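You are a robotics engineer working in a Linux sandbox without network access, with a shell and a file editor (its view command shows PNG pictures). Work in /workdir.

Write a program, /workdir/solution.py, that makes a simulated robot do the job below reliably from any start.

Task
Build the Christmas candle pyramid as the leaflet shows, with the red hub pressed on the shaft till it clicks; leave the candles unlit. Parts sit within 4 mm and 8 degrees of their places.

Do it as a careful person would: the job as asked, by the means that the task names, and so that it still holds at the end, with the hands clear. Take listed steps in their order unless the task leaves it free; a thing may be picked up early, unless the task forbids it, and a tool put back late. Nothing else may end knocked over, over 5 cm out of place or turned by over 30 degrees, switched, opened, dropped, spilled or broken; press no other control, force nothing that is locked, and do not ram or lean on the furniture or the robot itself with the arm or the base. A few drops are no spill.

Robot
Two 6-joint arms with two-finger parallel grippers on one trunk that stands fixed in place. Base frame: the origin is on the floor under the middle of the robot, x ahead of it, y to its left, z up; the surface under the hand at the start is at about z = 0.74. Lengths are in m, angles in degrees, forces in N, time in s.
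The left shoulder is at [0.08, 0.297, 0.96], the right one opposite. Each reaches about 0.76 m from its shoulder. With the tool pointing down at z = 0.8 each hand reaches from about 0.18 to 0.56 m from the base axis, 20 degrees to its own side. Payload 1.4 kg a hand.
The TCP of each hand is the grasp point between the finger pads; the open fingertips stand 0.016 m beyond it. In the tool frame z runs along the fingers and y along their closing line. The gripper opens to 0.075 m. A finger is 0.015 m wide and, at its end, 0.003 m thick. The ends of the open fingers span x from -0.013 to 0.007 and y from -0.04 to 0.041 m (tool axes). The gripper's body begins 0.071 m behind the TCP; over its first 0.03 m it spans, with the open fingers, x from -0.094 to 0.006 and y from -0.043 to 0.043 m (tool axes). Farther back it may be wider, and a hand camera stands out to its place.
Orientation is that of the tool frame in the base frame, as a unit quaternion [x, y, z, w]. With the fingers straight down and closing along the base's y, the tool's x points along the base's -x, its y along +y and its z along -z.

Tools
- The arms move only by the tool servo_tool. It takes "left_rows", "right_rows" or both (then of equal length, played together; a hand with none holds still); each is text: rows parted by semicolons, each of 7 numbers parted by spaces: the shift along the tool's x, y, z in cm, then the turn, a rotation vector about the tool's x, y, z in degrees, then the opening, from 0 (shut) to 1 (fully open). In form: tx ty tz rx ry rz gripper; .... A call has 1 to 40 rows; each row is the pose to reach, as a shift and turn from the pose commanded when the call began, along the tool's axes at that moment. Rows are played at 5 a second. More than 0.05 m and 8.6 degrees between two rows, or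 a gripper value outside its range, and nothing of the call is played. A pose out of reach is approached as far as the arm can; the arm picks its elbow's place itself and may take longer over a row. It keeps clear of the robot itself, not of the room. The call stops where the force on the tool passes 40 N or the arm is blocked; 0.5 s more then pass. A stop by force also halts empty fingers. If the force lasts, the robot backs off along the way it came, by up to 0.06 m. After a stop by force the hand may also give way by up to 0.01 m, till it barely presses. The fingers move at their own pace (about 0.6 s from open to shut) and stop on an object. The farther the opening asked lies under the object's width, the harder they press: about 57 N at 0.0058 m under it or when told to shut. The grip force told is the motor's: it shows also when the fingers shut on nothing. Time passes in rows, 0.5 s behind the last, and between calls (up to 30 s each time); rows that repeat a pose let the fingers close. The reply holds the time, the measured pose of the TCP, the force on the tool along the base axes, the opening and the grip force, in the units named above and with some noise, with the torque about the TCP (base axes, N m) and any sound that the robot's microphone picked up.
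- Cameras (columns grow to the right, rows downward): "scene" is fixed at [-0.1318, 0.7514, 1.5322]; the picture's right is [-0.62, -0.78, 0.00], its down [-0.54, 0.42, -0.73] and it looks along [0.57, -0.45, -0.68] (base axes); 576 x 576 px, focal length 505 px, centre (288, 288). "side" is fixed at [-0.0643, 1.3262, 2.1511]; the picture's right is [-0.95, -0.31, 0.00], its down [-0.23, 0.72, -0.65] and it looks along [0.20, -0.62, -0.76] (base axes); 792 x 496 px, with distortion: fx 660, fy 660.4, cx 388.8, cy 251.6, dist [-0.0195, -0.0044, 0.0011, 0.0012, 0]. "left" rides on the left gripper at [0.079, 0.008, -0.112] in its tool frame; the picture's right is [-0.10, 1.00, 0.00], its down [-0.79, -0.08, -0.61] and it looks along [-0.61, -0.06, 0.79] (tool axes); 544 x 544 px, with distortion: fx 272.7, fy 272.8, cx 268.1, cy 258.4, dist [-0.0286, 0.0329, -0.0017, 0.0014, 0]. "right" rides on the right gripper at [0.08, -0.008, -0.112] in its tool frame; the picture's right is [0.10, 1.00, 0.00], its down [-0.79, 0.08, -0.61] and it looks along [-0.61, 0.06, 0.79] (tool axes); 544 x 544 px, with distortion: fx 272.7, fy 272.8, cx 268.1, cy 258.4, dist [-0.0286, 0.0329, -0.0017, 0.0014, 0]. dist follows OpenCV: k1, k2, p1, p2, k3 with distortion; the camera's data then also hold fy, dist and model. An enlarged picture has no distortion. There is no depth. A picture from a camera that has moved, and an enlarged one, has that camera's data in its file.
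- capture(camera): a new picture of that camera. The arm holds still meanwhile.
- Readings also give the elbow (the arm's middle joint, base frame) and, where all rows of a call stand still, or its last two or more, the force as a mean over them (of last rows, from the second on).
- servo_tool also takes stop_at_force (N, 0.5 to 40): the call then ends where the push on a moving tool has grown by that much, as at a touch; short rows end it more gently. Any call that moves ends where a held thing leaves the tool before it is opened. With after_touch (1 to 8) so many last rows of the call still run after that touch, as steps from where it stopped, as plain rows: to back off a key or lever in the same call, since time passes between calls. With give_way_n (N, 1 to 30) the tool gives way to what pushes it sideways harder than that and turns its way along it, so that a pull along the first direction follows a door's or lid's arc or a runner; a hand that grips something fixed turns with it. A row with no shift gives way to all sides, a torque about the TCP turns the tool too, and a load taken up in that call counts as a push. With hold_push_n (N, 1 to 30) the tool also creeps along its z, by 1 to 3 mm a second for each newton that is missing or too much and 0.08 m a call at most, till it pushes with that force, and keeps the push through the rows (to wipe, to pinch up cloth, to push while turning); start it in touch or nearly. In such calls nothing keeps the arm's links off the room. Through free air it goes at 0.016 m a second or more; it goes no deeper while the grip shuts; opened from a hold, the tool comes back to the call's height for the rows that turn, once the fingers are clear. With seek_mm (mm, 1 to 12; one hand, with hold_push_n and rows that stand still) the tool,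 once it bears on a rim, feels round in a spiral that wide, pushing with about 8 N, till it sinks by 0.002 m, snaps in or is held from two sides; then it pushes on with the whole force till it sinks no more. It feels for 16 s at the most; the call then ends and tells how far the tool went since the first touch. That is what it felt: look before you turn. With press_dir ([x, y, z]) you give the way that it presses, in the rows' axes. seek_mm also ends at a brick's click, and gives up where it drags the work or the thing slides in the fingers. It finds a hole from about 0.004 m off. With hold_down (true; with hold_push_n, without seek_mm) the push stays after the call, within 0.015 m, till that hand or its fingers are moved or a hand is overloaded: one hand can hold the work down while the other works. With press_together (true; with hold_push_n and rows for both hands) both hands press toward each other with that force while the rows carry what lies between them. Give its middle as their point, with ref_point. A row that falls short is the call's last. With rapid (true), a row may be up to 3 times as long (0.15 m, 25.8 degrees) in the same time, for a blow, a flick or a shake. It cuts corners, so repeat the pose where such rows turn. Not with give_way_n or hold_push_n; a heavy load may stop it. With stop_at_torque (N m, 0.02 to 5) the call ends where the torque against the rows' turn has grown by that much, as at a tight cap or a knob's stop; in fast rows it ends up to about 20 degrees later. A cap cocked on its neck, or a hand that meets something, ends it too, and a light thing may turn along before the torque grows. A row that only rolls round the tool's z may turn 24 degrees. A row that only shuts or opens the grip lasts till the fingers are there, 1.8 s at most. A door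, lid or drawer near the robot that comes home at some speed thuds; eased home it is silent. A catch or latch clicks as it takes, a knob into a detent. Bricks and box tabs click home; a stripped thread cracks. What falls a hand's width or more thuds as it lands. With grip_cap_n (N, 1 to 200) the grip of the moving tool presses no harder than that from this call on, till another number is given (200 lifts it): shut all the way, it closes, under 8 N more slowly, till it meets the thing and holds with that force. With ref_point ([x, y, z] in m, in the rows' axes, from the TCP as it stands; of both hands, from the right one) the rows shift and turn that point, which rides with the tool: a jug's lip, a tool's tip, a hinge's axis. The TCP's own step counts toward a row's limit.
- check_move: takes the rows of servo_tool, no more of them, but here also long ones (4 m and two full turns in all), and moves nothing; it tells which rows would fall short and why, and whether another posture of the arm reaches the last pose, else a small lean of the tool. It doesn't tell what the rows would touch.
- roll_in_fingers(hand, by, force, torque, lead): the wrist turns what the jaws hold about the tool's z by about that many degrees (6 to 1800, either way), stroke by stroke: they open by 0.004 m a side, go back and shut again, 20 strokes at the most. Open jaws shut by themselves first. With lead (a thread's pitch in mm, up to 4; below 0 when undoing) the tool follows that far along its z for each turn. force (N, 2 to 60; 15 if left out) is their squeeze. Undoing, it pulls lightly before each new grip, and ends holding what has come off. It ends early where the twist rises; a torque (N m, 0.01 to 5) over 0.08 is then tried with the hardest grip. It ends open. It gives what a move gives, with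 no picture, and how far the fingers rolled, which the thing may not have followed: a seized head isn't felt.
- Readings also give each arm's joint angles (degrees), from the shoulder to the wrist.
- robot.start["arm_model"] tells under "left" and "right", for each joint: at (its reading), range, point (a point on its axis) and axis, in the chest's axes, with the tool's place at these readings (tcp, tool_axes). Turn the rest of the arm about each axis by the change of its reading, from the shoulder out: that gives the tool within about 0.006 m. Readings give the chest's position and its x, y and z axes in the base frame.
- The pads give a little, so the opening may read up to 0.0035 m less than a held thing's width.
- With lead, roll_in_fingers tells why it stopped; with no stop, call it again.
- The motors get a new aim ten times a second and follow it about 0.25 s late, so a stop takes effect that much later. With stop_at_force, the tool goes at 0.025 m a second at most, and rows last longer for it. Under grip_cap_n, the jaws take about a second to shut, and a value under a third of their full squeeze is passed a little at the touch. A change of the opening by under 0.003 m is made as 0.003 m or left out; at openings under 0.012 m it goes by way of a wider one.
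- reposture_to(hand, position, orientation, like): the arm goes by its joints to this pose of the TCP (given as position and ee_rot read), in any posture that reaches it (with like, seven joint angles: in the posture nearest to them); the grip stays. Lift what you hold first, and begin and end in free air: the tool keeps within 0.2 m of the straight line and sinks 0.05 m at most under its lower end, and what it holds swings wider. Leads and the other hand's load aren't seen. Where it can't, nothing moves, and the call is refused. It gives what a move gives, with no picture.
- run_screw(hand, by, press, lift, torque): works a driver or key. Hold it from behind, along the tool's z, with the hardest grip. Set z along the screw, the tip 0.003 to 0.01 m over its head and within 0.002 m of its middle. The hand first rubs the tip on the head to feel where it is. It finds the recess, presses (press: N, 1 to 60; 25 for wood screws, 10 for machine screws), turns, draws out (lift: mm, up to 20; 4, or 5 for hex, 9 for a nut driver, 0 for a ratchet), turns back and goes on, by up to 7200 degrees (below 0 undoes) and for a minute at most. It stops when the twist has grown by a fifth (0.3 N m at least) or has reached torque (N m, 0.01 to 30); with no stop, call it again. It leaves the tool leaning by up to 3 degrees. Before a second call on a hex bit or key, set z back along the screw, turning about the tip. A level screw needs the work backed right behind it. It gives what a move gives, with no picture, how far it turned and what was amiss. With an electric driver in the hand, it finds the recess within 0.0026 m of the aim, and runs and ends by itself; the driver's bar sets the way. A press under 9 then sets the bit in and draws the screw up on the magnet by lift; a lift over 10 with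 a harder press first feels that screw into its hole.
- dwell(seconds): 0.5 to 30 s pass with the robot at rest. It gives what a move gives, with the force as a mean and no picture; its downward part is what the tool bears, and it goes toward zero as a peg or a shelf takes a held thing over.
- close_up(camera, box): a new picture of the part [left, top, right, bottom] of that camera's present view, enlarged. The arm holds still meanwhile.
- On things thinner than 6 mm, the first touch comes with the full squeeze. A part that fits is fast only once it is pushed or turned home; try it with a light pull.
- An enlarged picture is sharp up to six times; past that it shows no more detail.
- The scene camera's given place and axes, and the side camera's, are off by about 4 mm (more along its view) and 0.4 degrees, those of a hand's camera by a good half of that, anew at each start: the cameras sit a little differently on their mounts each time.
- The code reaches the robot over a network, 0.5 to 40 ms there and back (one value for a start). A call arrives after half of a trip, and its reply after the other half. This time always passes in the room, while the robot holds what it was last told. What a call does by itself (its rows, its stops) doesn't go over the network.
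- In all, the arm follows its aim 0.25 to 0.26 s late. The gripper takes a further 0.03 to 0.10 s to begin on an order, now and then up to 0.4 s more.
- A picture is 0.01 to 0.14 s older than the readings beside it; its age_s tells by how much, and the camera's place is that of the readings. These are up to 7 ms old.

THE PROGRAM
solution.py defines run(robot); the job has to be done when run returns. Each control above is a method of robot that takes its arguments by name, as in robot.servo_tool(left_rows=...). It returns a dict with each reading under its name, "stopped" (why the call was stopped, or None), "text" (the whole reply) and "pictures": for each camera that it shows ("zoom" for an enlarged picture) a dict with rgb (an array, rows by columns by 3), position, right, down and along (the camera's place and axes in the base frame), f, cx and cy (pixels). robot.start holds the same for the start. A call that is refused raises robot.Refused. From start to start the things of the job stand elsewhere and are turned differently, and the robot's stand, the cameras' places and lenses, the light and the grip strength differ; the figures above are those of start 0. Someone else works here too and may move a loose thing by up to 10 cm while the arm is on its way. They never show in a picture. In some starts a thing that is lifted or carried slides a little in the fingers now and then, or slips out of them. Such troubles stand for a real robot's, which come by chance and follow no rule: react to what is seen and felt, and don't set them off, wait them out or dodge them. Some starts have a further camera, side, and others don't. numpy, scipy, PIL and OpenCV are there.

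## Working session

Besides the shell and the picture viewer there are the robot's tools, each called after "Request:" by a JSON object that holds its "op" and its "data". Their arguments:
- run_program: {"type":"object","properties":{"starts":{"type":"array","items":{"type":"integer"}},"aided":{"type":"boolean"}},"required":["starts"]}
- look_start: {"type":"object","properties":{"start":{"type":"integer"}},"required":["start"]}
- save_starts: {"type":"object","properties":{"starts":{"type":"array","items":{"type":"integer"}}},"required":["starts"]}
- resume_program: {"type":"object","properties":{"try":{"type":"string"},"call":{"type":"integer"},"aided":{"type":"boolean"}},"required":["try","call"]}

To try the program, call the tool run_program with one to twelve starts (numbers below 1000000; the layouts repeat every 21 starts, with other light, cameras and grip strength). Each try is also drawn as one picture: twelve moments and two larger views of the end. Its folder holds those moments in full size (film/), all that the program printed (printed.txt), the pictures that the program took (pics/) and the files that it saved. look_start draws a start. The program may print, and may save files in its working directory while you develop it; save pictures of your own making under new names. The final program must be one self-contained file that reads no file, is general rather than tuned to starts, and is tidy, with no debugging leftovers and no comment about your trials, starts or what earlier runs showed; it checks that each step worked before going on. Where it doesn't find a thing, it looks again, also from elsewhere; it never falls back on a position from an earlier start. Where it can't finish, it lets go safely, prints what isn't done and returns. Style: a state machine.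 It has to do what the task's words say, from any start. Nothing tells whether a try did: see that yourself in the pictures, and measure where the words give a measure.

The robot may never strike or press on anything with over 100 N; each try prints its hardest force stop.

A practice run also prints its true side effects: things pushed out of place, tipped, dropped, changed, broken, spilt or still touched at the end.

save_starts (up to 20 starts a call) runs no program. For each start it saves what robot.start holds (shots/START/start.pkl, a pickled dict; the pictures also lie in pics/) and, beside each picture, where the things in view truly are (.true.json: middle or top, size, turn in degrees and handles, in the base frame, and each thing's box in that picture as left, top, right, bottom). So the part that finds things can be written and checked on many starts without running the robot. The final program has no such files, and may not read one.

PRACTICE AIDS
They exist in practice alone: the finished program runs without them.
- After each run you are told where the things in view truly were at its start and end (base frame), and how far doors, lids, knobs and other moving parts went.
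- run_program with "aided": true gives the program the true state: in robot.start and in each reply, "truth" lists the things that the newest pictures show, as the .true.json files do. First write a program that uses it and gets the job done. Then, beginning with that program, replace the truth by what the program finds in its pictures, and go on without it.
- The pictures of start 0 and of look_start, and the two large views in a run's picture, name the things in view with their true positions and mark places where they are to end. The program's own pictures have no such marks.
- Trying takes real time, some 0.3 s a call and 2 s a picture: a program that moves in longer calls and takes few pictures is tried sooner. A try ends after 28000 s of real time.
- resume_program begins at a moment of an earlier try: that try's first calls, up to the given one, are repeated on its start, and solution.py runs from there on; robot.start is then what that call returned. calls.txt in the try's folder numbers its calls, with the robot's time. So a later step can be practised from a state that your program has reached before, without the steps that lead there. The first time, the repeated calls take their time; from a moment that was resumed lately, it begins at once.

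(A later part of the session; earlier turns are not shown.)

Request:
{"op": "run_program", "data": {"starts": [126,127,128,129,130,131,132,137,140,141,143,144]}}

```text
start 126: the program ran to its end; ended at 1812 s after 1532 calls; force stops 0; side effects: none; picture: runs/040_start126/film.png
truly, at the start (base frame, m): eight-sided pyramid base middle [0.52, 0.21, 0.758], turned -90.0 degrees; white turntable middle [0.565, -0.109, 0.84], turned -90.0 degrees; wooden snowman middle [0.294, 0.41, 0.769], turned 92.0 degrees; wooden fir tree middle [0.34, 0.473, 0.782], turned 13.0 degrees; wooden fir tree middle [0.314, 0.17, 0.782], turned 150.0 degrees; turned pillar middle [0.432, 0.072, 0.819], turned -90.0 degrees; turned pillar middle [0.432, 0.026, 0.819], turned -90.0 degrees; turned pillar middle [0.432, -0.02, 0.819], turned -90.0 degrees; turned pillar middle [0.432, -0.066, 0.819], turned -90.0 degrees; top cross middle [0.565, 0.018, 0.761], turned -90.0 degrees; fan paddle middle [0.433, 0.53, 0.771], turned -90.0 degrees; fan paddle middle [0.354, 0.597, 0.749], turned -87.0 degrees; fan paddle middle [0.454, 0.395, 0.756], turned -12.0 degrees; fan paddle middle [0.569, 0.53, 0.771], turned -90.0 degrees; fan paddle middle [0.569, 0.455, 0.771], turned -90.0 degrees; fan paddle middle [0.569, 0.38, 0.771], turned -90.0 degrees
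truly, at the end (base frame, m): eight-sided pyramid base middle [0.534, 0.208, 0.758], turned -92.0 degrees; white turntable middle [0.534, 0.208, 0.845], turned -89.0 degrees; wooden snowman middle [0.499, 0.207, 0.801], turned -92.0 degrees; wooden fir tree middle [0.552, 0.178, 0.804], turned -102.0 degrees; wooden fir tree middle [0.55, 0.238, 0.804], turned 101.0 degrees; turned pillar middle [0.588, 0.258, 0.824], turned -57.0 degrees; turned pillar middle [0.484, 0.262, 0.824], turned -46.0 degrees; turned pillar middle [0.584, 0.154, 0.824], turned -66.0 degrees; turned pillar middle [0.48, 0.158, 0.824], turned -98.0 degrees; top cross middle [0.534, 0.208, 0.894], turned -92.0 degrees; fan paddle middle [0.471, 0.241, 0.94], turned 62.0 degrees; fan paddle middle [0.595, 0.245, 0.94], turned -58.0 degrees; fan paddle middle [0.532, 0.279, 0.94], turned 2.0 degrees; fan paddle middle [0.473, 0.17, 0.94], turned 122.0 degrees; fan paddle middle [0.597, 0.173, 0.94], turned -118.0 degrees; fan paddle middle [0.535, 0.136, 0.94], turned -178.0 degrees
The pyramid is built.
seated 20 troubles 4 calls 1532

start 127: the program ran to its end; ended at 1349 s after 1086 calls; force stops 0; side effects: none; picture: runs/040_start127/film.png
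truly, at the start (base frame, m): eight-sided pyramid base middle [0.47, 0.01, 0.758], turned -90.0 degrees; white turntable middle [0.515, -0.309, 0.84], turned -90.0 degrees; wooden snowman middle [0.364, 0.15, 0.778], turned -140.0 degrees; wooden fir tree middle [0.291, 0.253, 0.782], turned 111.0 degrees; wooden fir tree middle [0.246, -0.11, 0.773], turned 93.0 degrees; turned pillar middle [0.382, -0.128, 0.819], turned -90.0 degrees; turned pillar middle [0.382, -0.174, 0.819], turned -90.0 degrees; turned pillar middle [0.382, -0.22, 0.819], turned -90.0 degrees; turned pillar middle [0.382, -0.266, 0.819], turned -90.0 degrees; top cross middle [0.515, -0.182, 0.761], turned -90.0 degrees; fan paddle middle [0.383, 0.33, 0.771], turned -90.0 degrees; fan paddle middle [0.383, 0.255, 0.771], turned -90.0 degrees; fan paddle middle [0.266, 0.163, 0.759], turned -128.0 degrees; fan paddle middle [0.519, 0.33, 0.771], turned -90.0 degrees; fan paddle middle [0.519, 0.255, 0.771], turned -90.0 degrees; fan paddle middle [0.519, 0.18, 0.771], turned -90.0 degrees
truly, at the end (base frame, m): eight-sided pyramid base middle [0.472, 0.014, 0.758], turned -89.0 degrees; white turntable middle [0.472, 0.013, 0.845], turned -90.0 degrees; wooden snowman middle [0.437, 0.014, 0.8], turned -88.0 degrees; wooden fir tree middle [0.489, 0.044, 0.805], turned -122.0 degrees; wooden fir tree middle [0.489, -0.016, 0.804], turned -75.0 degrees; turned pillar middle [0.523, 0.067, 0.824], turned -75.0 degrees; turned pillar middle [0.421, -0.039, 0.824], turned -83.0 degrees; turned pillar middle [0.525, -0.037, 0.824], turned -65.0 degrees; turned pillar middle [0.419, 0.065, 0.824], turned -25.0 degrees; top cross middle [0.472, 0.013, 0.894], turned -89.0 degrees; fan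 paddle middle [0.471, 0.085, 0.94], turned 1.0 degrees; fan paddle middle [0.409, 0.049, 0.94], turned 61.0 degrees; fan paddle middle [0.41, -0.024, 0.94], turned 121.0 degrees; fan paddle middle [0.534, -0.022, 0.94], turned -119.0 degrees; fan paddle middle [0.473, -0.059, 0.939], turned -179.0 degrees; fan paddle middle [0.534, 0.049, 0.94], turned -59.0 degrees
The pyramid is built.
seated 20 troubles 2 calls 1086

start 128: the program ran to its end; ended at 2348 s after 1882 calls; force stops 0; side effects: none; picture: runs/040_start128/film.png
truly, at the start (base frame, m): eight-sided pyramid base middle [0.526, 0.065, 0.758], turned -89.0 degrees; white turntable middle [0.579, -0.253, 0.84], turned -89.0 degrees; wooden snowman middle [0.289, 0.277, 0.769], turned -111.0 degrees; wooden fir tree middle [0.362, 0.116, 0.785], turned -22.0 degrees; wooden fir tree middle [0.326, 0.004, 0.782], turned -3.0 degrees; turned pillar middle [0.441, -0.076, 0.819], turned -89.0 degrees; turned pillar middle [0.442, -0.122, 0.819], turned -89.0 degrees; turned pillar middle [0.444, -0.168, 0.819], turned -89.0 degrees; turned pillar middle [0.445, -0.214, 0.819], turned -89.0 degrees; top cross middle [0.576, -0.126, 0.761], turned -89.0 degrees; fan paddle middle [0.384, 0.391, 0.771], turned -48.0 degrees; fan paddle middle [0.432, 0.307, 0.771], turned -89.0 degrees; fan paddle middle [0.434, 0.232, 0.771], turned -89.0 degrees; fan paddle middle [0.566, 0.386, 0.771], turned -89.0 degrees; fan paddle middle [0.568, 0.311, 0.771], turned -89.0 degrees; fan paddle middle [0.57, 0.236, 0.771], turned -89.0 degrees
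truly, at the end (base frame, m): eight-sided pyramid base middle [0.516, 0.102, 0.758], turned -102.0 degrees; white turntable middle [0.516, 0.101, 0.845], turned 142.0 degrees; wooden snowman middle [0.481, 0.106, 0.8], turned -97.0 degrees; wooden fir tree middle [0.537, 0.129, 0.805], turned 64.0 degrees; wooden fir tree middle [0.529, 0.069, 0.804], turned 56.0 degrees; turned pillar middle [0.475, 0.163, 0.824], turned 33.0 degrees; turned pillar middle [0.455, 0.061, 0.824], turned 18.0 degrees; turned pillar middle [0.578, 0.142, 0.824], turned -95.0 degrees; turned pillar middle [0.557, 0.04, 0.824], turned -76.0 degrees; top cross middle [0.516, 0.101, 0.894], turned -102.0 degrees; fan paddle middle [0.459, 0.146, 0.94], turned 51.0 degrees; fan paddle middle [0.572, 0.056, 0.94], turned -129.0 degrees; fan paddle middle [0.582, 0.127, 0.94], turned -69.0 degrees; fan paddle middle [0.505, 0.03, 0.94], turned 171.0 degrees; fan paddle middle [0.526, 0.172, 0.94], turned -9.0 degrees; fan paddle middle [0.448, 0.075, 0.94], turned 111.0 degrees
The pyramid is built.
seated 20 troubles 10 calls 1882

start 129: the program ran to its end; ended at 1691 s after 1719 calls; force stops 0; side effects: none; picture: runs/040_start129/film.png
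truly, at the start (base frame, m): eight-sided pyramid base middle [0.566, 0.217, 0.758], turned -90.0 degrees; white turntable middle [0.612, -0.101, 0.84], turned -90.0 degrees; wooden snowman middle [0.508, 0.438, 0.778], turned 148.0 degrees; wooden fir tree middle [0.37, 0.534, 0.782], turned -152.0 degrees; wooden fir tree middle [0.377, -0.04, 0.782], turned -35.0 degrees; turned pillar middle [0.479, 0.079, 0.819], turned -90.0 degrees; turned pillar middle [0.479, 0.033, 0.819], turned -90.0 degrees; turned pillar middle [0.479, -0.013, 0.819], turned -90.0 degrees; turned pillar middle [0.479, -0.059, 0.819], turned -90.0 degrees; top cross middle [0.612, 0.026, 0.761], turned -90.0 degrees; fan paddle middle [0.478, 0.537, 0.771], turned -90.0 degrees; fan paddle middle [0.351, 0.397, 0.751], turned -171.0 degrees; fan paddle middle [0.479, 0.387, 0.771], turned -90.0 degrees; fan paddle middle [0.614, 0.538, 0.771], turned -90.0 degrees; fan paddle middle [0.614, 0.463, 0.771], turned -90.0 degrees; fan paddle middle [0.615, 0.388, 0.771], turned -90.0 degrees
truly, at the end (base frame, m): eight-sided pyramid base middle [0.582, 0.217, 0.758], turned -91.0 degrees; white turntable middle [0.582, 0.217, 0.845], turned -94.0 degrees; wooden snowman middle [0.547, 0.22, 0.801], turned -93.0 degrees; wooden fir tree middle [0.597, 0.186, 0.804], turned 15.0 degrees; wooden fir tree middle [0.601, 0.247, 0.804], turned -162.0 degrees; turned pillar middle [0.635, 0.268, 0.824], turned -80.0 degrees; turned pillar middle [0.634, 0.164, 0.824], turned -25.0 degrees; turned pillar middle [0.531, 0.27, 0.824], turned -68.0 degrees; turned pillar middle [0.529, 0.165, 0.824], turned -72.0 degrees; top cross middle [0.582, 0.217, 0.894], turned -91.0 degrees; fan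 paddle middle [0.584, 0.289, 0.94], turned -1.0 degrees; fan paddle middle [0.581, 0.145, 0.94], turned 179.0 degrees; fan paddle middle [0.521, 0.254, 0.94], turned 59.0 degrees; fan paddle middle [0.645, 0.251, 0.939], turned -61.0 degrees; fan paddle middle [0.519, 0.182, 0.94], turned 119.0 degrees; fan paddle middle [0.644, 0.179, 0.94], turned -121.0 degrees
The pyramid is built.
seated 20 troubles 3 calls 1719

start 130: the program ran to its end; ended at 1346 s after 1168 calls; force stops 0; side effects: none; picture: runs/040_start130/film.png
truly, at the start (base frame, m): eight-sided pyramid base middle [0.579, 0.066, 0.758], turned -90.0 degrees; white turntable middle [0.625, -0.253, 0.84], turned -90.0 degrees; wooden snowman middle [0.335, 0.15, 0.769], turned 55.0 degrees; wooden fir tree middle [0.38, 0.205, 0.782], turned -103.0 degrees; wooden fir tree middle [0.373, -0.109, 0.782], turned 100.0 degrees; turned pillar middle [0.492, -0.073, 0.819], turned -90.0 degrees; turned pillar middle [0.492, -0.119, 0.819], turned -90.0 degrees; turned pillar middle [0.492, -0.165, 0.819], turned -90.0 degrees; turned pillar middle [0.492, -0.211, 0.819], turned -90.0 degrees; top cross middle [0.625, -0.126, 0.761], turned -90.0 degrees; fan paddle middle [0.411, 0.41, 0.754], turned -3.0 degrees; fan paddle middle [0.49, 0.31, 0.771], turned -90.0 degrees; fan paddle middle [0.491, 0.235, 0.771], turned -90.0 degrees; fan paddle middle [0.631, 0.407, 0.762], turned 73.0 degrees; fan paddle middle [0.626, 0.311, 0.771], turned -90.0 degrees; fan paddle middle [0.627, 0.236, 0.771], turned -90.0 degrees
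truly, at the end (base frame, m): eight-sided pyramid base middle [0.578, 0.061, 0.758], turned -90.0 degrees; white turntable middle [0.578, 0.061, 0.845], turned -89.0 degrees; wooden snowman middle [0.543, 0.061, 0.8], turned -86.0 degrees; wooden fir tree middle [0.595, 0.092, 0.804], turned 68.0 degrees; wooden fir tree middle [0.596, 0.031, 0.805], turned 80.0 degrees; turned pillar middle [0.63, 0.113, 0.824], turned -89.0 degrees; turned pillar middle [0.526, 0.113, 0.824], turned -76.0 degrees; turned pillar middle [0.526, 0.009, 0.824], turned -67.0 degrees; turned pillar middle [0.63, 0.009, 0.824], turned -101.0 degrees; top cross middle [0.577, 0.061, 0.894], turned 0.0 degrees; fan paddle middle [0.515, 0.025, 0.94], turned 121.0 degrees; fan paddle middle [0.64, 0.027, 0.94], turned -119.0 degrees; fan paddle middle [0.578, -0.01, 0.94], turned -179.0 degrees; fan paddle middle [0.515, 0.096, 0.94], turned 61.0 degrees; fan paddle middle [0.639, 0.098, 0.94], turned -59.0 degrees; fan paddle middle [0.576, 0.133, 0.94], turned 1.0 degrees
The pyramid is built.
seated 20 troubles 1 calls 1168

start 131: the program ran to its end; ended at 1286 s after 1132 calls; force stops 0; side effects: none; picture: runs/040_start131/film.png
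truly, at the start (base frame, m): eight-sided pyramid base middle [0.526, 0.054, 0.758], turned -91.0 degrees; white turntable middle [0.568, -0.265, 0.84], turned -91.0 degrees; wooden snowman middle [0.344, 0.27, 0.778], turned 106.0 degrees; wooden fir tree middle [0.29, 0.253, 0.773], turned -1.0 degrees; wooden fir tree middle [0.305, 0.034, 0.773], turned 158.0 degrees; turned pillar middle [0.436, -0.083, 0.819], turned -91.0 degrees; turned pillar middle [0.436, -0.129, 0.819], turned -91.0 degrees; turned pillar middle [0.436, -0.175, 0.819], turned -91.0 degrees; turned pillar middle [0.435, -0.221, 0.819], turned -91.0 degrees; top cross middle [0.569, -0.138, 0.761], turned -91.0 degrees; fan paddle middle [0.441, 0.375, 0.771], turned -91.0 degrees; fan paddle middle [0.44, 0.3, 0.771], turned -91.0 degrees; fan paddle middle [0.317, 0.157, 0.753], turned 148.0 degrees; fan paddle middle [0.577, 0.374, 0.771], turned -91.0 degrees; fan paddle middle [0.576, 0.299, 0.771], turned -91.0 degrees; fan paddle middle [0.576, 0.224, 0.771], turned -91.0 degrees
truly, at the end (base frame, m): eight-sided pyramid base middle [0.534, 0.05, 0.758], turned -91.0 degrees; white turntable middle [0.534, 0.05, 0.845], turned -91.0 degrees; wooden snowman middle [0.499, 0.05, 0.8], turned -93.0 degrees; wooden fir tree middle [0.552, 0.079, 0.805], turned 164.0 degrees; wooden fir tree middle [0.551, 0.019, 0.804], turned 134.0 degrees; turned pillar middle [0.587, 0.1, 0.824], turned -75.0 degrees; turned pillar middle [0.585, -0.004, 0.824], turned -82.0 degrees; turned pillar middle [0.481, -0.001, 0.824], turned -77.0 degrees; turned pillar middle [0.483, 0.103, 0.824], turned -69.0 degrees; top cross middle [0.534, 0.049, 0.894], turned -91.0 degrees; fan paddle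 middle [0.595, 0.012, 0.94], turned -122.0 degrees; fan paddle middle [0.53, -0.022, 0.94], turned 176.0 degrees; fan paddle middle [0.47, 0.016, 0.94], turned 118.0 degrees; fan paddle middle [0.536, 0.122, 0.94], turned -2.0 degrees; fan paddle middle [0.597, 0.083, 0.94], turned -62.0 degrees; fan paddle middle [0.473, 0.088, 0.94], turned 58.0 degrees
The pyramid is built.
seated 20 troubles 0 calls 1132

start 132: the program ran to its end; ended at 1540 s after 1291 calls; force stops 0; side effects: none; picture: runs/040_start132/film.png
truly, at the start (base frame, m): eight-sided pyramid base middle [0.57, 0.16, 0.758], turned -90.0 degrees; white turntable middle [0.615, -0.159, 0.84], turned -90.0 degrees; wooden snowman middle [0.338, 0.232, 0.769], turned -125.0 degrees; wooden fir tree middle [0.369, 0.319, 0.782], turned -43.0 degrees; wooden fir tree middle [0.386, -0.074, 0.782], turned 1.0 degrees; turned pillar middle [0.482, 0.022, 0.819], turned -90.0 degrees; turned pillar middle [0.482, -0.024, 0.819], turned -90.0 degrees; turned pillar middle [0.482, -0.07, 0.819], turned -90.0 degrees; turned pillar middle [0.482, -0.116, 0.819], turned -90.0 degrees; top cross middle [0.615, -0.032, 0.761], turned -90.0 degrees; fan paddle middle [0.482, 0.48, 0.771], turned -90.0 degrees; fan paddle middle [0.322, 0.446, 0.745], turned -35.0 degrees; fan paddle middle [0.482, 0.33, 0.771], turned -90.0 degrees; fan paddle middle [0.635, 0.496, 0.762], turned 65.0 degrees; fan paddle middle [0.618, 0.405, 0.771], turned -90.0 degrees; fan paddle middle [0.461, 0.397, 0.77], turned -93.0 degrees
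truly, at the end (base frame, m): eight-sided pyramid base middle [0.577, 0.153, 0.758], turned -86.0 degrees; white turntable middle [0.577, 0.153, 0.845], turned -85.0 degrees; wooden snowman middle [0.542, 0.15, 0.8], turned -82.0 degrees; wooden fir tree middle [0.592, 0.185, 0.804], turned 110.0 degrees; wooden fir tree middle [0.597, 0.124, 0.805], turned 125.0 degrees; turned pillar middle [0.625, 0.209, 0.824], turned -57.0 degrees; turned pillar middle [0.633, 0.105, 0.824], turned -27.0 degrees; turned pillar middle [0.529, 0.097, 0.824], turned -61.0 degrees; turned pillar middle [0.521, 0.201, 0.824], turned -57.0 degrees; top cross middle [0.577, 0.153, 0.894], turned -86.0 degrees; fan paddle middle [0.512, 0.184, 0.94], turned 65.0 degrees; fan paddle middle [0.642, 0.122, 0.94], turned -115.0 degrees; fan paddle middle [0.518, 0.112, 0.94], turned 125.0 degrees; fan paddle middle [0.636, 0.194, 0.94], turned -55.0 degrees; fan paddle middle [0.571, 0.225, 0.94], turned 5.0 degrees; fan paddle middle [0.582, 0.082, 0.94], turned -175.0 degrees
The pyramid is built.
seated 20 troubles 2 calls 1291

start 137: the program ran to its end; ended at 1149 s after 1034 calls; force stops 0; side effects: none; picture: runs/040_start137/film.png
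truly, at the start (base frame, m): eight-sided pyramid base middle [0.518, 0.162, 0.758], turned -92.0 degrees; white turntable middle [0.553, -0.159, 0.84], turned -92.0 degrees; wooden snowman middle [0.358, 0.223, 0.781], turned -92.0 degrees; wooden fir tree middle [0.422, 0.276, 0.761], turned -106.0 degrees; wooden fir tree middle [0.357, 0.167, 0.785], turned -92.0 degrees; turned pillar middle [0.426, 0.027, 0.819], turned -92.0 degrees; turned pillar middle [0.424, -0.019, 0.819], turned -92.0 degrees; turned pillar middle [0.423, -0.065, 0.819], turned -92.0 degrees; turned pillar middle [0.421, -0.111, 0.819], turned -92.0 degrees; top cross middle [0.557, -0.032, 0.761], turned -92.0 degrees; fan paddle middle [0.442, 0.484, 0.771], turned -92.0 degrees; fan paddle middle [0.328, 0.402, 0.753], turned -159.0 degrees; fan paddle middle [0.449, 0.391, 0.768], turned -45.0 degrees; fan paddle middle [0.578, 0.48, 0.771], turned -92.0 degrees; fan paddle middle [0.6, 0.41, 0.764], turned -98.0 degrees; fan paddle middle [0.573, 0.33, 0.771], turned -92.0 degrees
truly, at the end (base frame, m): eight-sided pyramid base middle [0.521, 0.154, 0.758], turned -95.0 degrees; white turntable middle [0.521, 0.153, 0.845], turned -92.0 degrees; wooden snowman middle [0.486, 0.155, 0.801], turned -90.0 degrees; wooden fir tree middle [0.537, 0.122, 0.804], turned -82.0 degrees; wooden fir tree middle [0.54, 0.183, 0.805], turned -133.0 degrees; turned pillar middle [0.577, 0.201, 0.824], turned -40.0 degrees; turned pillar middle [0.473, 0.21, 0.824], turned -60.0 degrees; turned pillar middle [0.465, 0.106, 0.824], turned -61.0 degrees; turned pillar middle [0.569, 0.098, 0.824], turned -80.0 degrees; top cross middle [0.521, 0.154, 0.894], turned -95.0 degrees; fan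 paddle middle [0.518, 0.081, 0.939], turned 177.0 degrees; fan paddle middle [0.461, 0.191, 0.94], turned 57.0 degrees; fan paddle middle [0.458, 0.12, 0.94], turned 117.0 degrees; fan paddle middle [0.582, 0.114, 0.939], turned -123.0 degrees; fan paddle middle [0.585, 0.186, 0.94], turned -63.0 degrees; fan paddle middle [0.525, 0.225, 0.94], turned -3.0 degrees
The pyramid is built.
seated 20 troubles 0 calls 1034

start 140: the program ran to its end; ended at 1466 s after 1204 calls; force stops 0; side effects: none; picture: runs/040_start140/film.png
truly, at the start (base frame, m): eight-sided pyramid base middle [0.57, 0.16, 0.758], turned -90.0 degrees; white turntable middle [0.615, -0.159, 0.84], turned -90.0 degrees; wooden snowman middle [0.408, 0.216, 0.781], turned -90.0 degrees; wooden fir tree middle [0.348, 0.248, 0.773], turned 102.0 degrees; wooden fir tree middle [0.348, 0.05, 0.773], turned 84.0 degrees; turned pillar middle [0.482, 0.022, 0.819], turned -90.0 degrees; turned pillar middle [0.482, -0.024, 0.819], turned -90.0 degrees; turned pillar middle [0.482, -0.07, 0.819], turned -90.0 degrees; turned pillar middle [0.482, -0.116, 0.819], turned -90.0 degrees; top cross middle [0.615, -0.032, 0.761], turned -90.0 degrees; fan paddle middle [0.393, 0.559, 0.756], turned 26.0 degrees; fan paddle middle [0.458, 0.342, 0.761], turned -176.0 degrees; fan paddle middle [0.389, 0.432, 0.756], turned 179.0 degrees; fan paddle middle [0.619, 0.48, 0.771], turned -90.0 degrees; fan paddle middle [0.619, 0.405, 0.771], turned -90.0 degrees; fan paddle middle [0.619, 0.33, 0.771], turned -90.0 degrees
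truly, at the end (base frame, m): eight-sided pyramid base middle [0.565, 0.164, 0.758], turned -88.0 degrees; white turntable middle [0.565, 0.164, 0.845], turned -86.0 degrees; wooden snowman middle [0.53, 0.161, 0.801], turned -82.0 degrees; wooden fir tree middle [0.58, 0.196, 0.804], turned 126.0 degrees; wooden fir tree middle [0.584, 0.135, 0.804], turned 155.0 degrees; turned pillar middle [0.615, 0.218, 0.824], turned -78.0 degrees; turned pillar middle [0.618, 0.113, 0.824], turned -40.0 degrees; turned pillar middle [0.514, 0.111, 0.824], turned -43.0 degrees; turned pillar middle [0.511, 0.215, 0.824], turned -84.0 degrees; top cross middle [0.565, 0.164, 0.894], turned -89.0 degrees; fan paddle middle [0.56, 0.236, 0.941], turned 4.0 degrees; fan paddle middle [0.63, 0.133, 0.939], turned -116.0 degrees; fan paddle middle [0.624, 0.205, 0.94], turned -56.0 degrees; fan paddle middle [0.5, 0.195, 0.94], turned 64.0 degrees; fan paddle middle [0.506, 0.124, 0.94], turned 124.0 degrees; fan paddle middle [0.57, 0.092, 0.94], turned -176.0 degrees
The pyramid is built.
seated 20 troubles 2 calls 1204

start 141: the program ran to its end; ended at 878 s after 756 calls; force stops 0; side effects: none; picture: runs/040_start141/film.png
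truly, at the start (base frame, m): eight-sided pyramid base middle [0.52, 0.11, 0.758], turned -90.0 degrees; white turntable middle [0.565, -0.209, 0.84], turned -90.0 degrees; wooden snowman middle [0.294, 0.174, 0.769], turned -13.0 degrees; wooden fir tree middle [0.295, 0.273, 0.773], turned 71.0 degrees; wooden fir tree middle [0.288, 0.105, 0.752], turned -132.0 degrees; turned pillar middle [0.432, -0.028, 0.819], turned -90.0 degrees; turned pillar middle [0.432, -0.074, 0.819], turned -90.0 degrees; turned pillar middle [0.432, -0.12, 0.819], turned -90.0 degrees; turned pillar middle [0.432, -0.166, 0.819], turned -90.0 degrees; top cross middle [0.565, -0.082, 0.761], turned -90.0 degrees; fan paddle middle [0.36, 0.464, 0.765], turned 48.0 degrees; fan paddle middle [0.433, 0.355, 0.771], turned -90.0 degrees; fan paddle middle [0.433, 0.28, 0.771], turned -90.0 degrees; fan paddle middle [0.569, 0.43, 0.771], turned -90.0 degrees; fan paddle middle [0.569, 0.355, 0.771], turned -90.0 degrees; fan paddle middle [0.589, 0.285, 0.767], turned -71.0 degrees
truly, at the end (base frame, m): eight-sided pyramid base middle [0.52, 0.11, 0.758], turned -90.0 degrees; white turntable middle [0.52, 0.11, 0.845], turned -61.0 degrees; wooden snowman middle [0.49, 0.093, 0.8], turned -58.0 degrees; wooden fir tree middle [0.52, 0.144, 0.804], turned 78.0 degrees; wooden fir tree middle [0.55, 0.092, 0.804], turned -153.0 degrees; turned pillar middle [0.572, 0.162, 0.824], turned -84.0 degrees; turned pillar middle [0.469, 0.162, 0.824], turned -74.0 degrees; turned pillar middle [0.572, 0.057, 0.824], turned -85.0 degrees; turned pillar middle [0.468, 0.058, 0.824], turned -84.0 degrees; top cross middle [0.567, -0.035, 0.772], turned -87.0 degrees; fan paddle middle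 [0.361, 0.465, 0.764], turned 48.0 degrees; fan paddle middle [0.433, 0.355, 0.771], turned -90.0 degrees; fan paddle middle [0.433, 0.28, 0.771], turned -90.0 degrees; fan paddle middle [0.569, 0.43, 0.771], turned -90.0 degrees; fan paddle middle [0.569, 0.355, 0.771], turned -90.0 degrees; fan paddle middle [0.589, 0.285, 0.767], turned -71.0 degrees
Not done: cross (1), candle (4), hub (1), paddle (6), pressing the hub. Last trouble: no grip brings the cross to its place.
seated 8 troubles 10 calls 756

start 143: the program ran to its end; ended at 1447 s after 1189 calls; force stops 0; side effects: none; picture: runs/040_start143/film.png
truly, at the start (base frame, m): eight-sided pyramid base middle [0.47, 0.06, 0.758], turned -90.0 degrees; white turntable middle [0.515, -0.259, 0.84], turned -90.0 degrees; wooden snowman middle [0.238, 0.16, 0.769], turned 105.0 degrees; wooden fir tree middle [0.279, 0.412, 0.782], turned 91.0 degrees; wooden fir tree middle [0.248, 0.069, 0.773], turned 178.0 degrees; turned pillar middle [0.382, -0.078, 0.819], turned -90.0 degrees; turned pillar middle [0.382, -0.124, 0.819], turned -90.0 degrees; turned pillar middle [0.382, -0.17, 0.819], turned -90.0 degrees; turned pillar middle [0.382, -0.216, 0.819], turned -90.0 degrees; top cross middle [0.515, -0.132, 0.761], turned -90.0 degrees; fan paddle middle [0.383, 0.38, 0.771], turned -90.0 degrees; fan paddle middle [0.383, 0.305, 0.771], turned -90.0 degrees; fan paddle middle [0.383, 0.23, 0.771], turned -90.0 degrees; fan paddle middle [0.535, 0.392, 0.767], turned -56.0 degrees; fan paddle middle [0.519, 0.305, 0.771], turned -90.0 degrees; fan paddle middle [0.542, 0.201, 0.756], turned -87.0 degrees
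truly, at the end (base frame, m): eight-sided pyramid base middle [0.472, 0.051, 0.758], turned -94.0 degrees; white turntable middle [0.472, 0.051, 0.845], turned -91.0 degrees; wooden snowman middle [0.437, 0.051, 0.801], turned -91.0 degrees; wooden fir tree middle [0.489, 0.02, 0.805], turned 27.0 degrees; wooden fir tree middle [0.49, 0.081, 0.804], turned -78.0 degrees; turned pillar middle [0.417, 0.002, 0.824], turned -98.0 degrees; turned pillar middle [0.527, 0.1, 0.824], turned -70.0 degrees; turned pillar middle [0.521, -0.004, 0.824], turned -76.0 degrees; turned pillar middle [0.424, 0.106, 0.824], turned -71.0 degrees; top cross middle [0.472, 0.051, 0.894], turned -93.0 degrees; fan paddle middle [0.472, 0.123, 0.939], turned 1.0 degrees; fan paddle middle [0.41, 0.015, 0.94], turned 121.0 degrees; fan paddle middle [0.535, 0.016, 0.94], turned -119.0 degrees; fan paddle middle [0.534, 0.088, 0.939], turned -59.0 degrees; fan paddle middle [0.473, -0.021, 0.94], turned -179.0 degrees; fan paddle middle [0.41, 0.087, 0.94], turned 61.0 degrees
The pyramid is built.
seated 20 troubles 3 calls 1189

start 144: the program ran to its end; ended at 1444 s after 1247 calls; force stops 0; side effects: none; picture: runs/040_start144/film.png
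truly, at the start (base frame, m): eight-sided pyramid base middle [0.57, 0.06, 0.758], turned -90.0 degrees; white turntable middle [0.615, -0.259, 0.84], turned -90.0 degrees; wooden snowman middle [0.364, 0.377, 0.778], turned 36.0 degrees; wooden fir tree middle [0.336, 0.134, 0.773], turned 179.0 degrees; wooden fir tree middle [0.347, 0.053, 0.773], turned 54.0 degrees; turned pillar middle [0.482, -0.078, 0.819], turned -90.0 degrees; turned pillar middle [0.482, -0.124, 0.819], turned -90.0 degrees; turned pillar middle [0.482, -0.17, 0.819], turned -90.0 degrees; turned pillar middle [0.482, -0.216, 0.819], turned -90.0 degrees; top cross middle [0.615, -0.132, 0.761], turned -90.0 degrees; fan paddle middle [0.472, 0.391, 0.772], turned 80.0 degrees; fan paddle middle [0.483, 0.305, 0.771], turned -90.0 degrees; fan paddle middle [0.483, 0.23, 0.771], turned -90.0 degrees; fan paddle middle [0.619, 0.38, 0.771], turned -90.0 degrees; fan paddle middle [0.619, 0.305, 0.771], turned -90.0 degrees; fan paddle middle [0.619, 0.23, 0.771], turned -90.0 degrees
truly, at the end (base frame, m): eight-sided pyramid base middle [0.572, 0.054, 0.758], turned -92.0 degrees; white turntable middle [0.572, 0.054, 0.845], turned -92.0 degrees; wooden snowman middle [0.537, 0.055, 0.801], turned -94.0 degrees; wooden fir tree middle [0.588, 0.023, 0.804], turned 149.0 degrees; wooden fir tree middle [0.591, 0.083, 0.804], turned -97.0 degrees; turned pillar middle [0.626, 0.104, 0.824], turned -67.0 degrees; turned pillar middle [0.519, 0.003, 0.824], turned -85.0 degrees; turned pillar middle [0.522, 0.107, 0.824], turned -53.0 degrees; turned pillar middle [0.623, 0.0, 0.824], turned -67.0 degrees; top cross middle [0.573, 0.054, 0.894], turned -92.0 degrees; fan paddle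 middle [0.511, 0.092, 0.94], turned 58.0 degrees; fan paddle middle [0.636, 0.088, 0.94], turned -62.0 degrees; fan paddle middle [0.575, 0.126, 0.94], turned -2.0 degrees; fan paddle middle [0.57, -0.018, 0.94], turned 178.0 degrees; fan paddle middle [0.509, 0.02, 0.94], turned 118.0 degrees; fan paddle middle [0.633, 0.016, 0.94], turned -122.0 degrees
The pyramid is built.
seated 20 troubles 1 calls 1247
```

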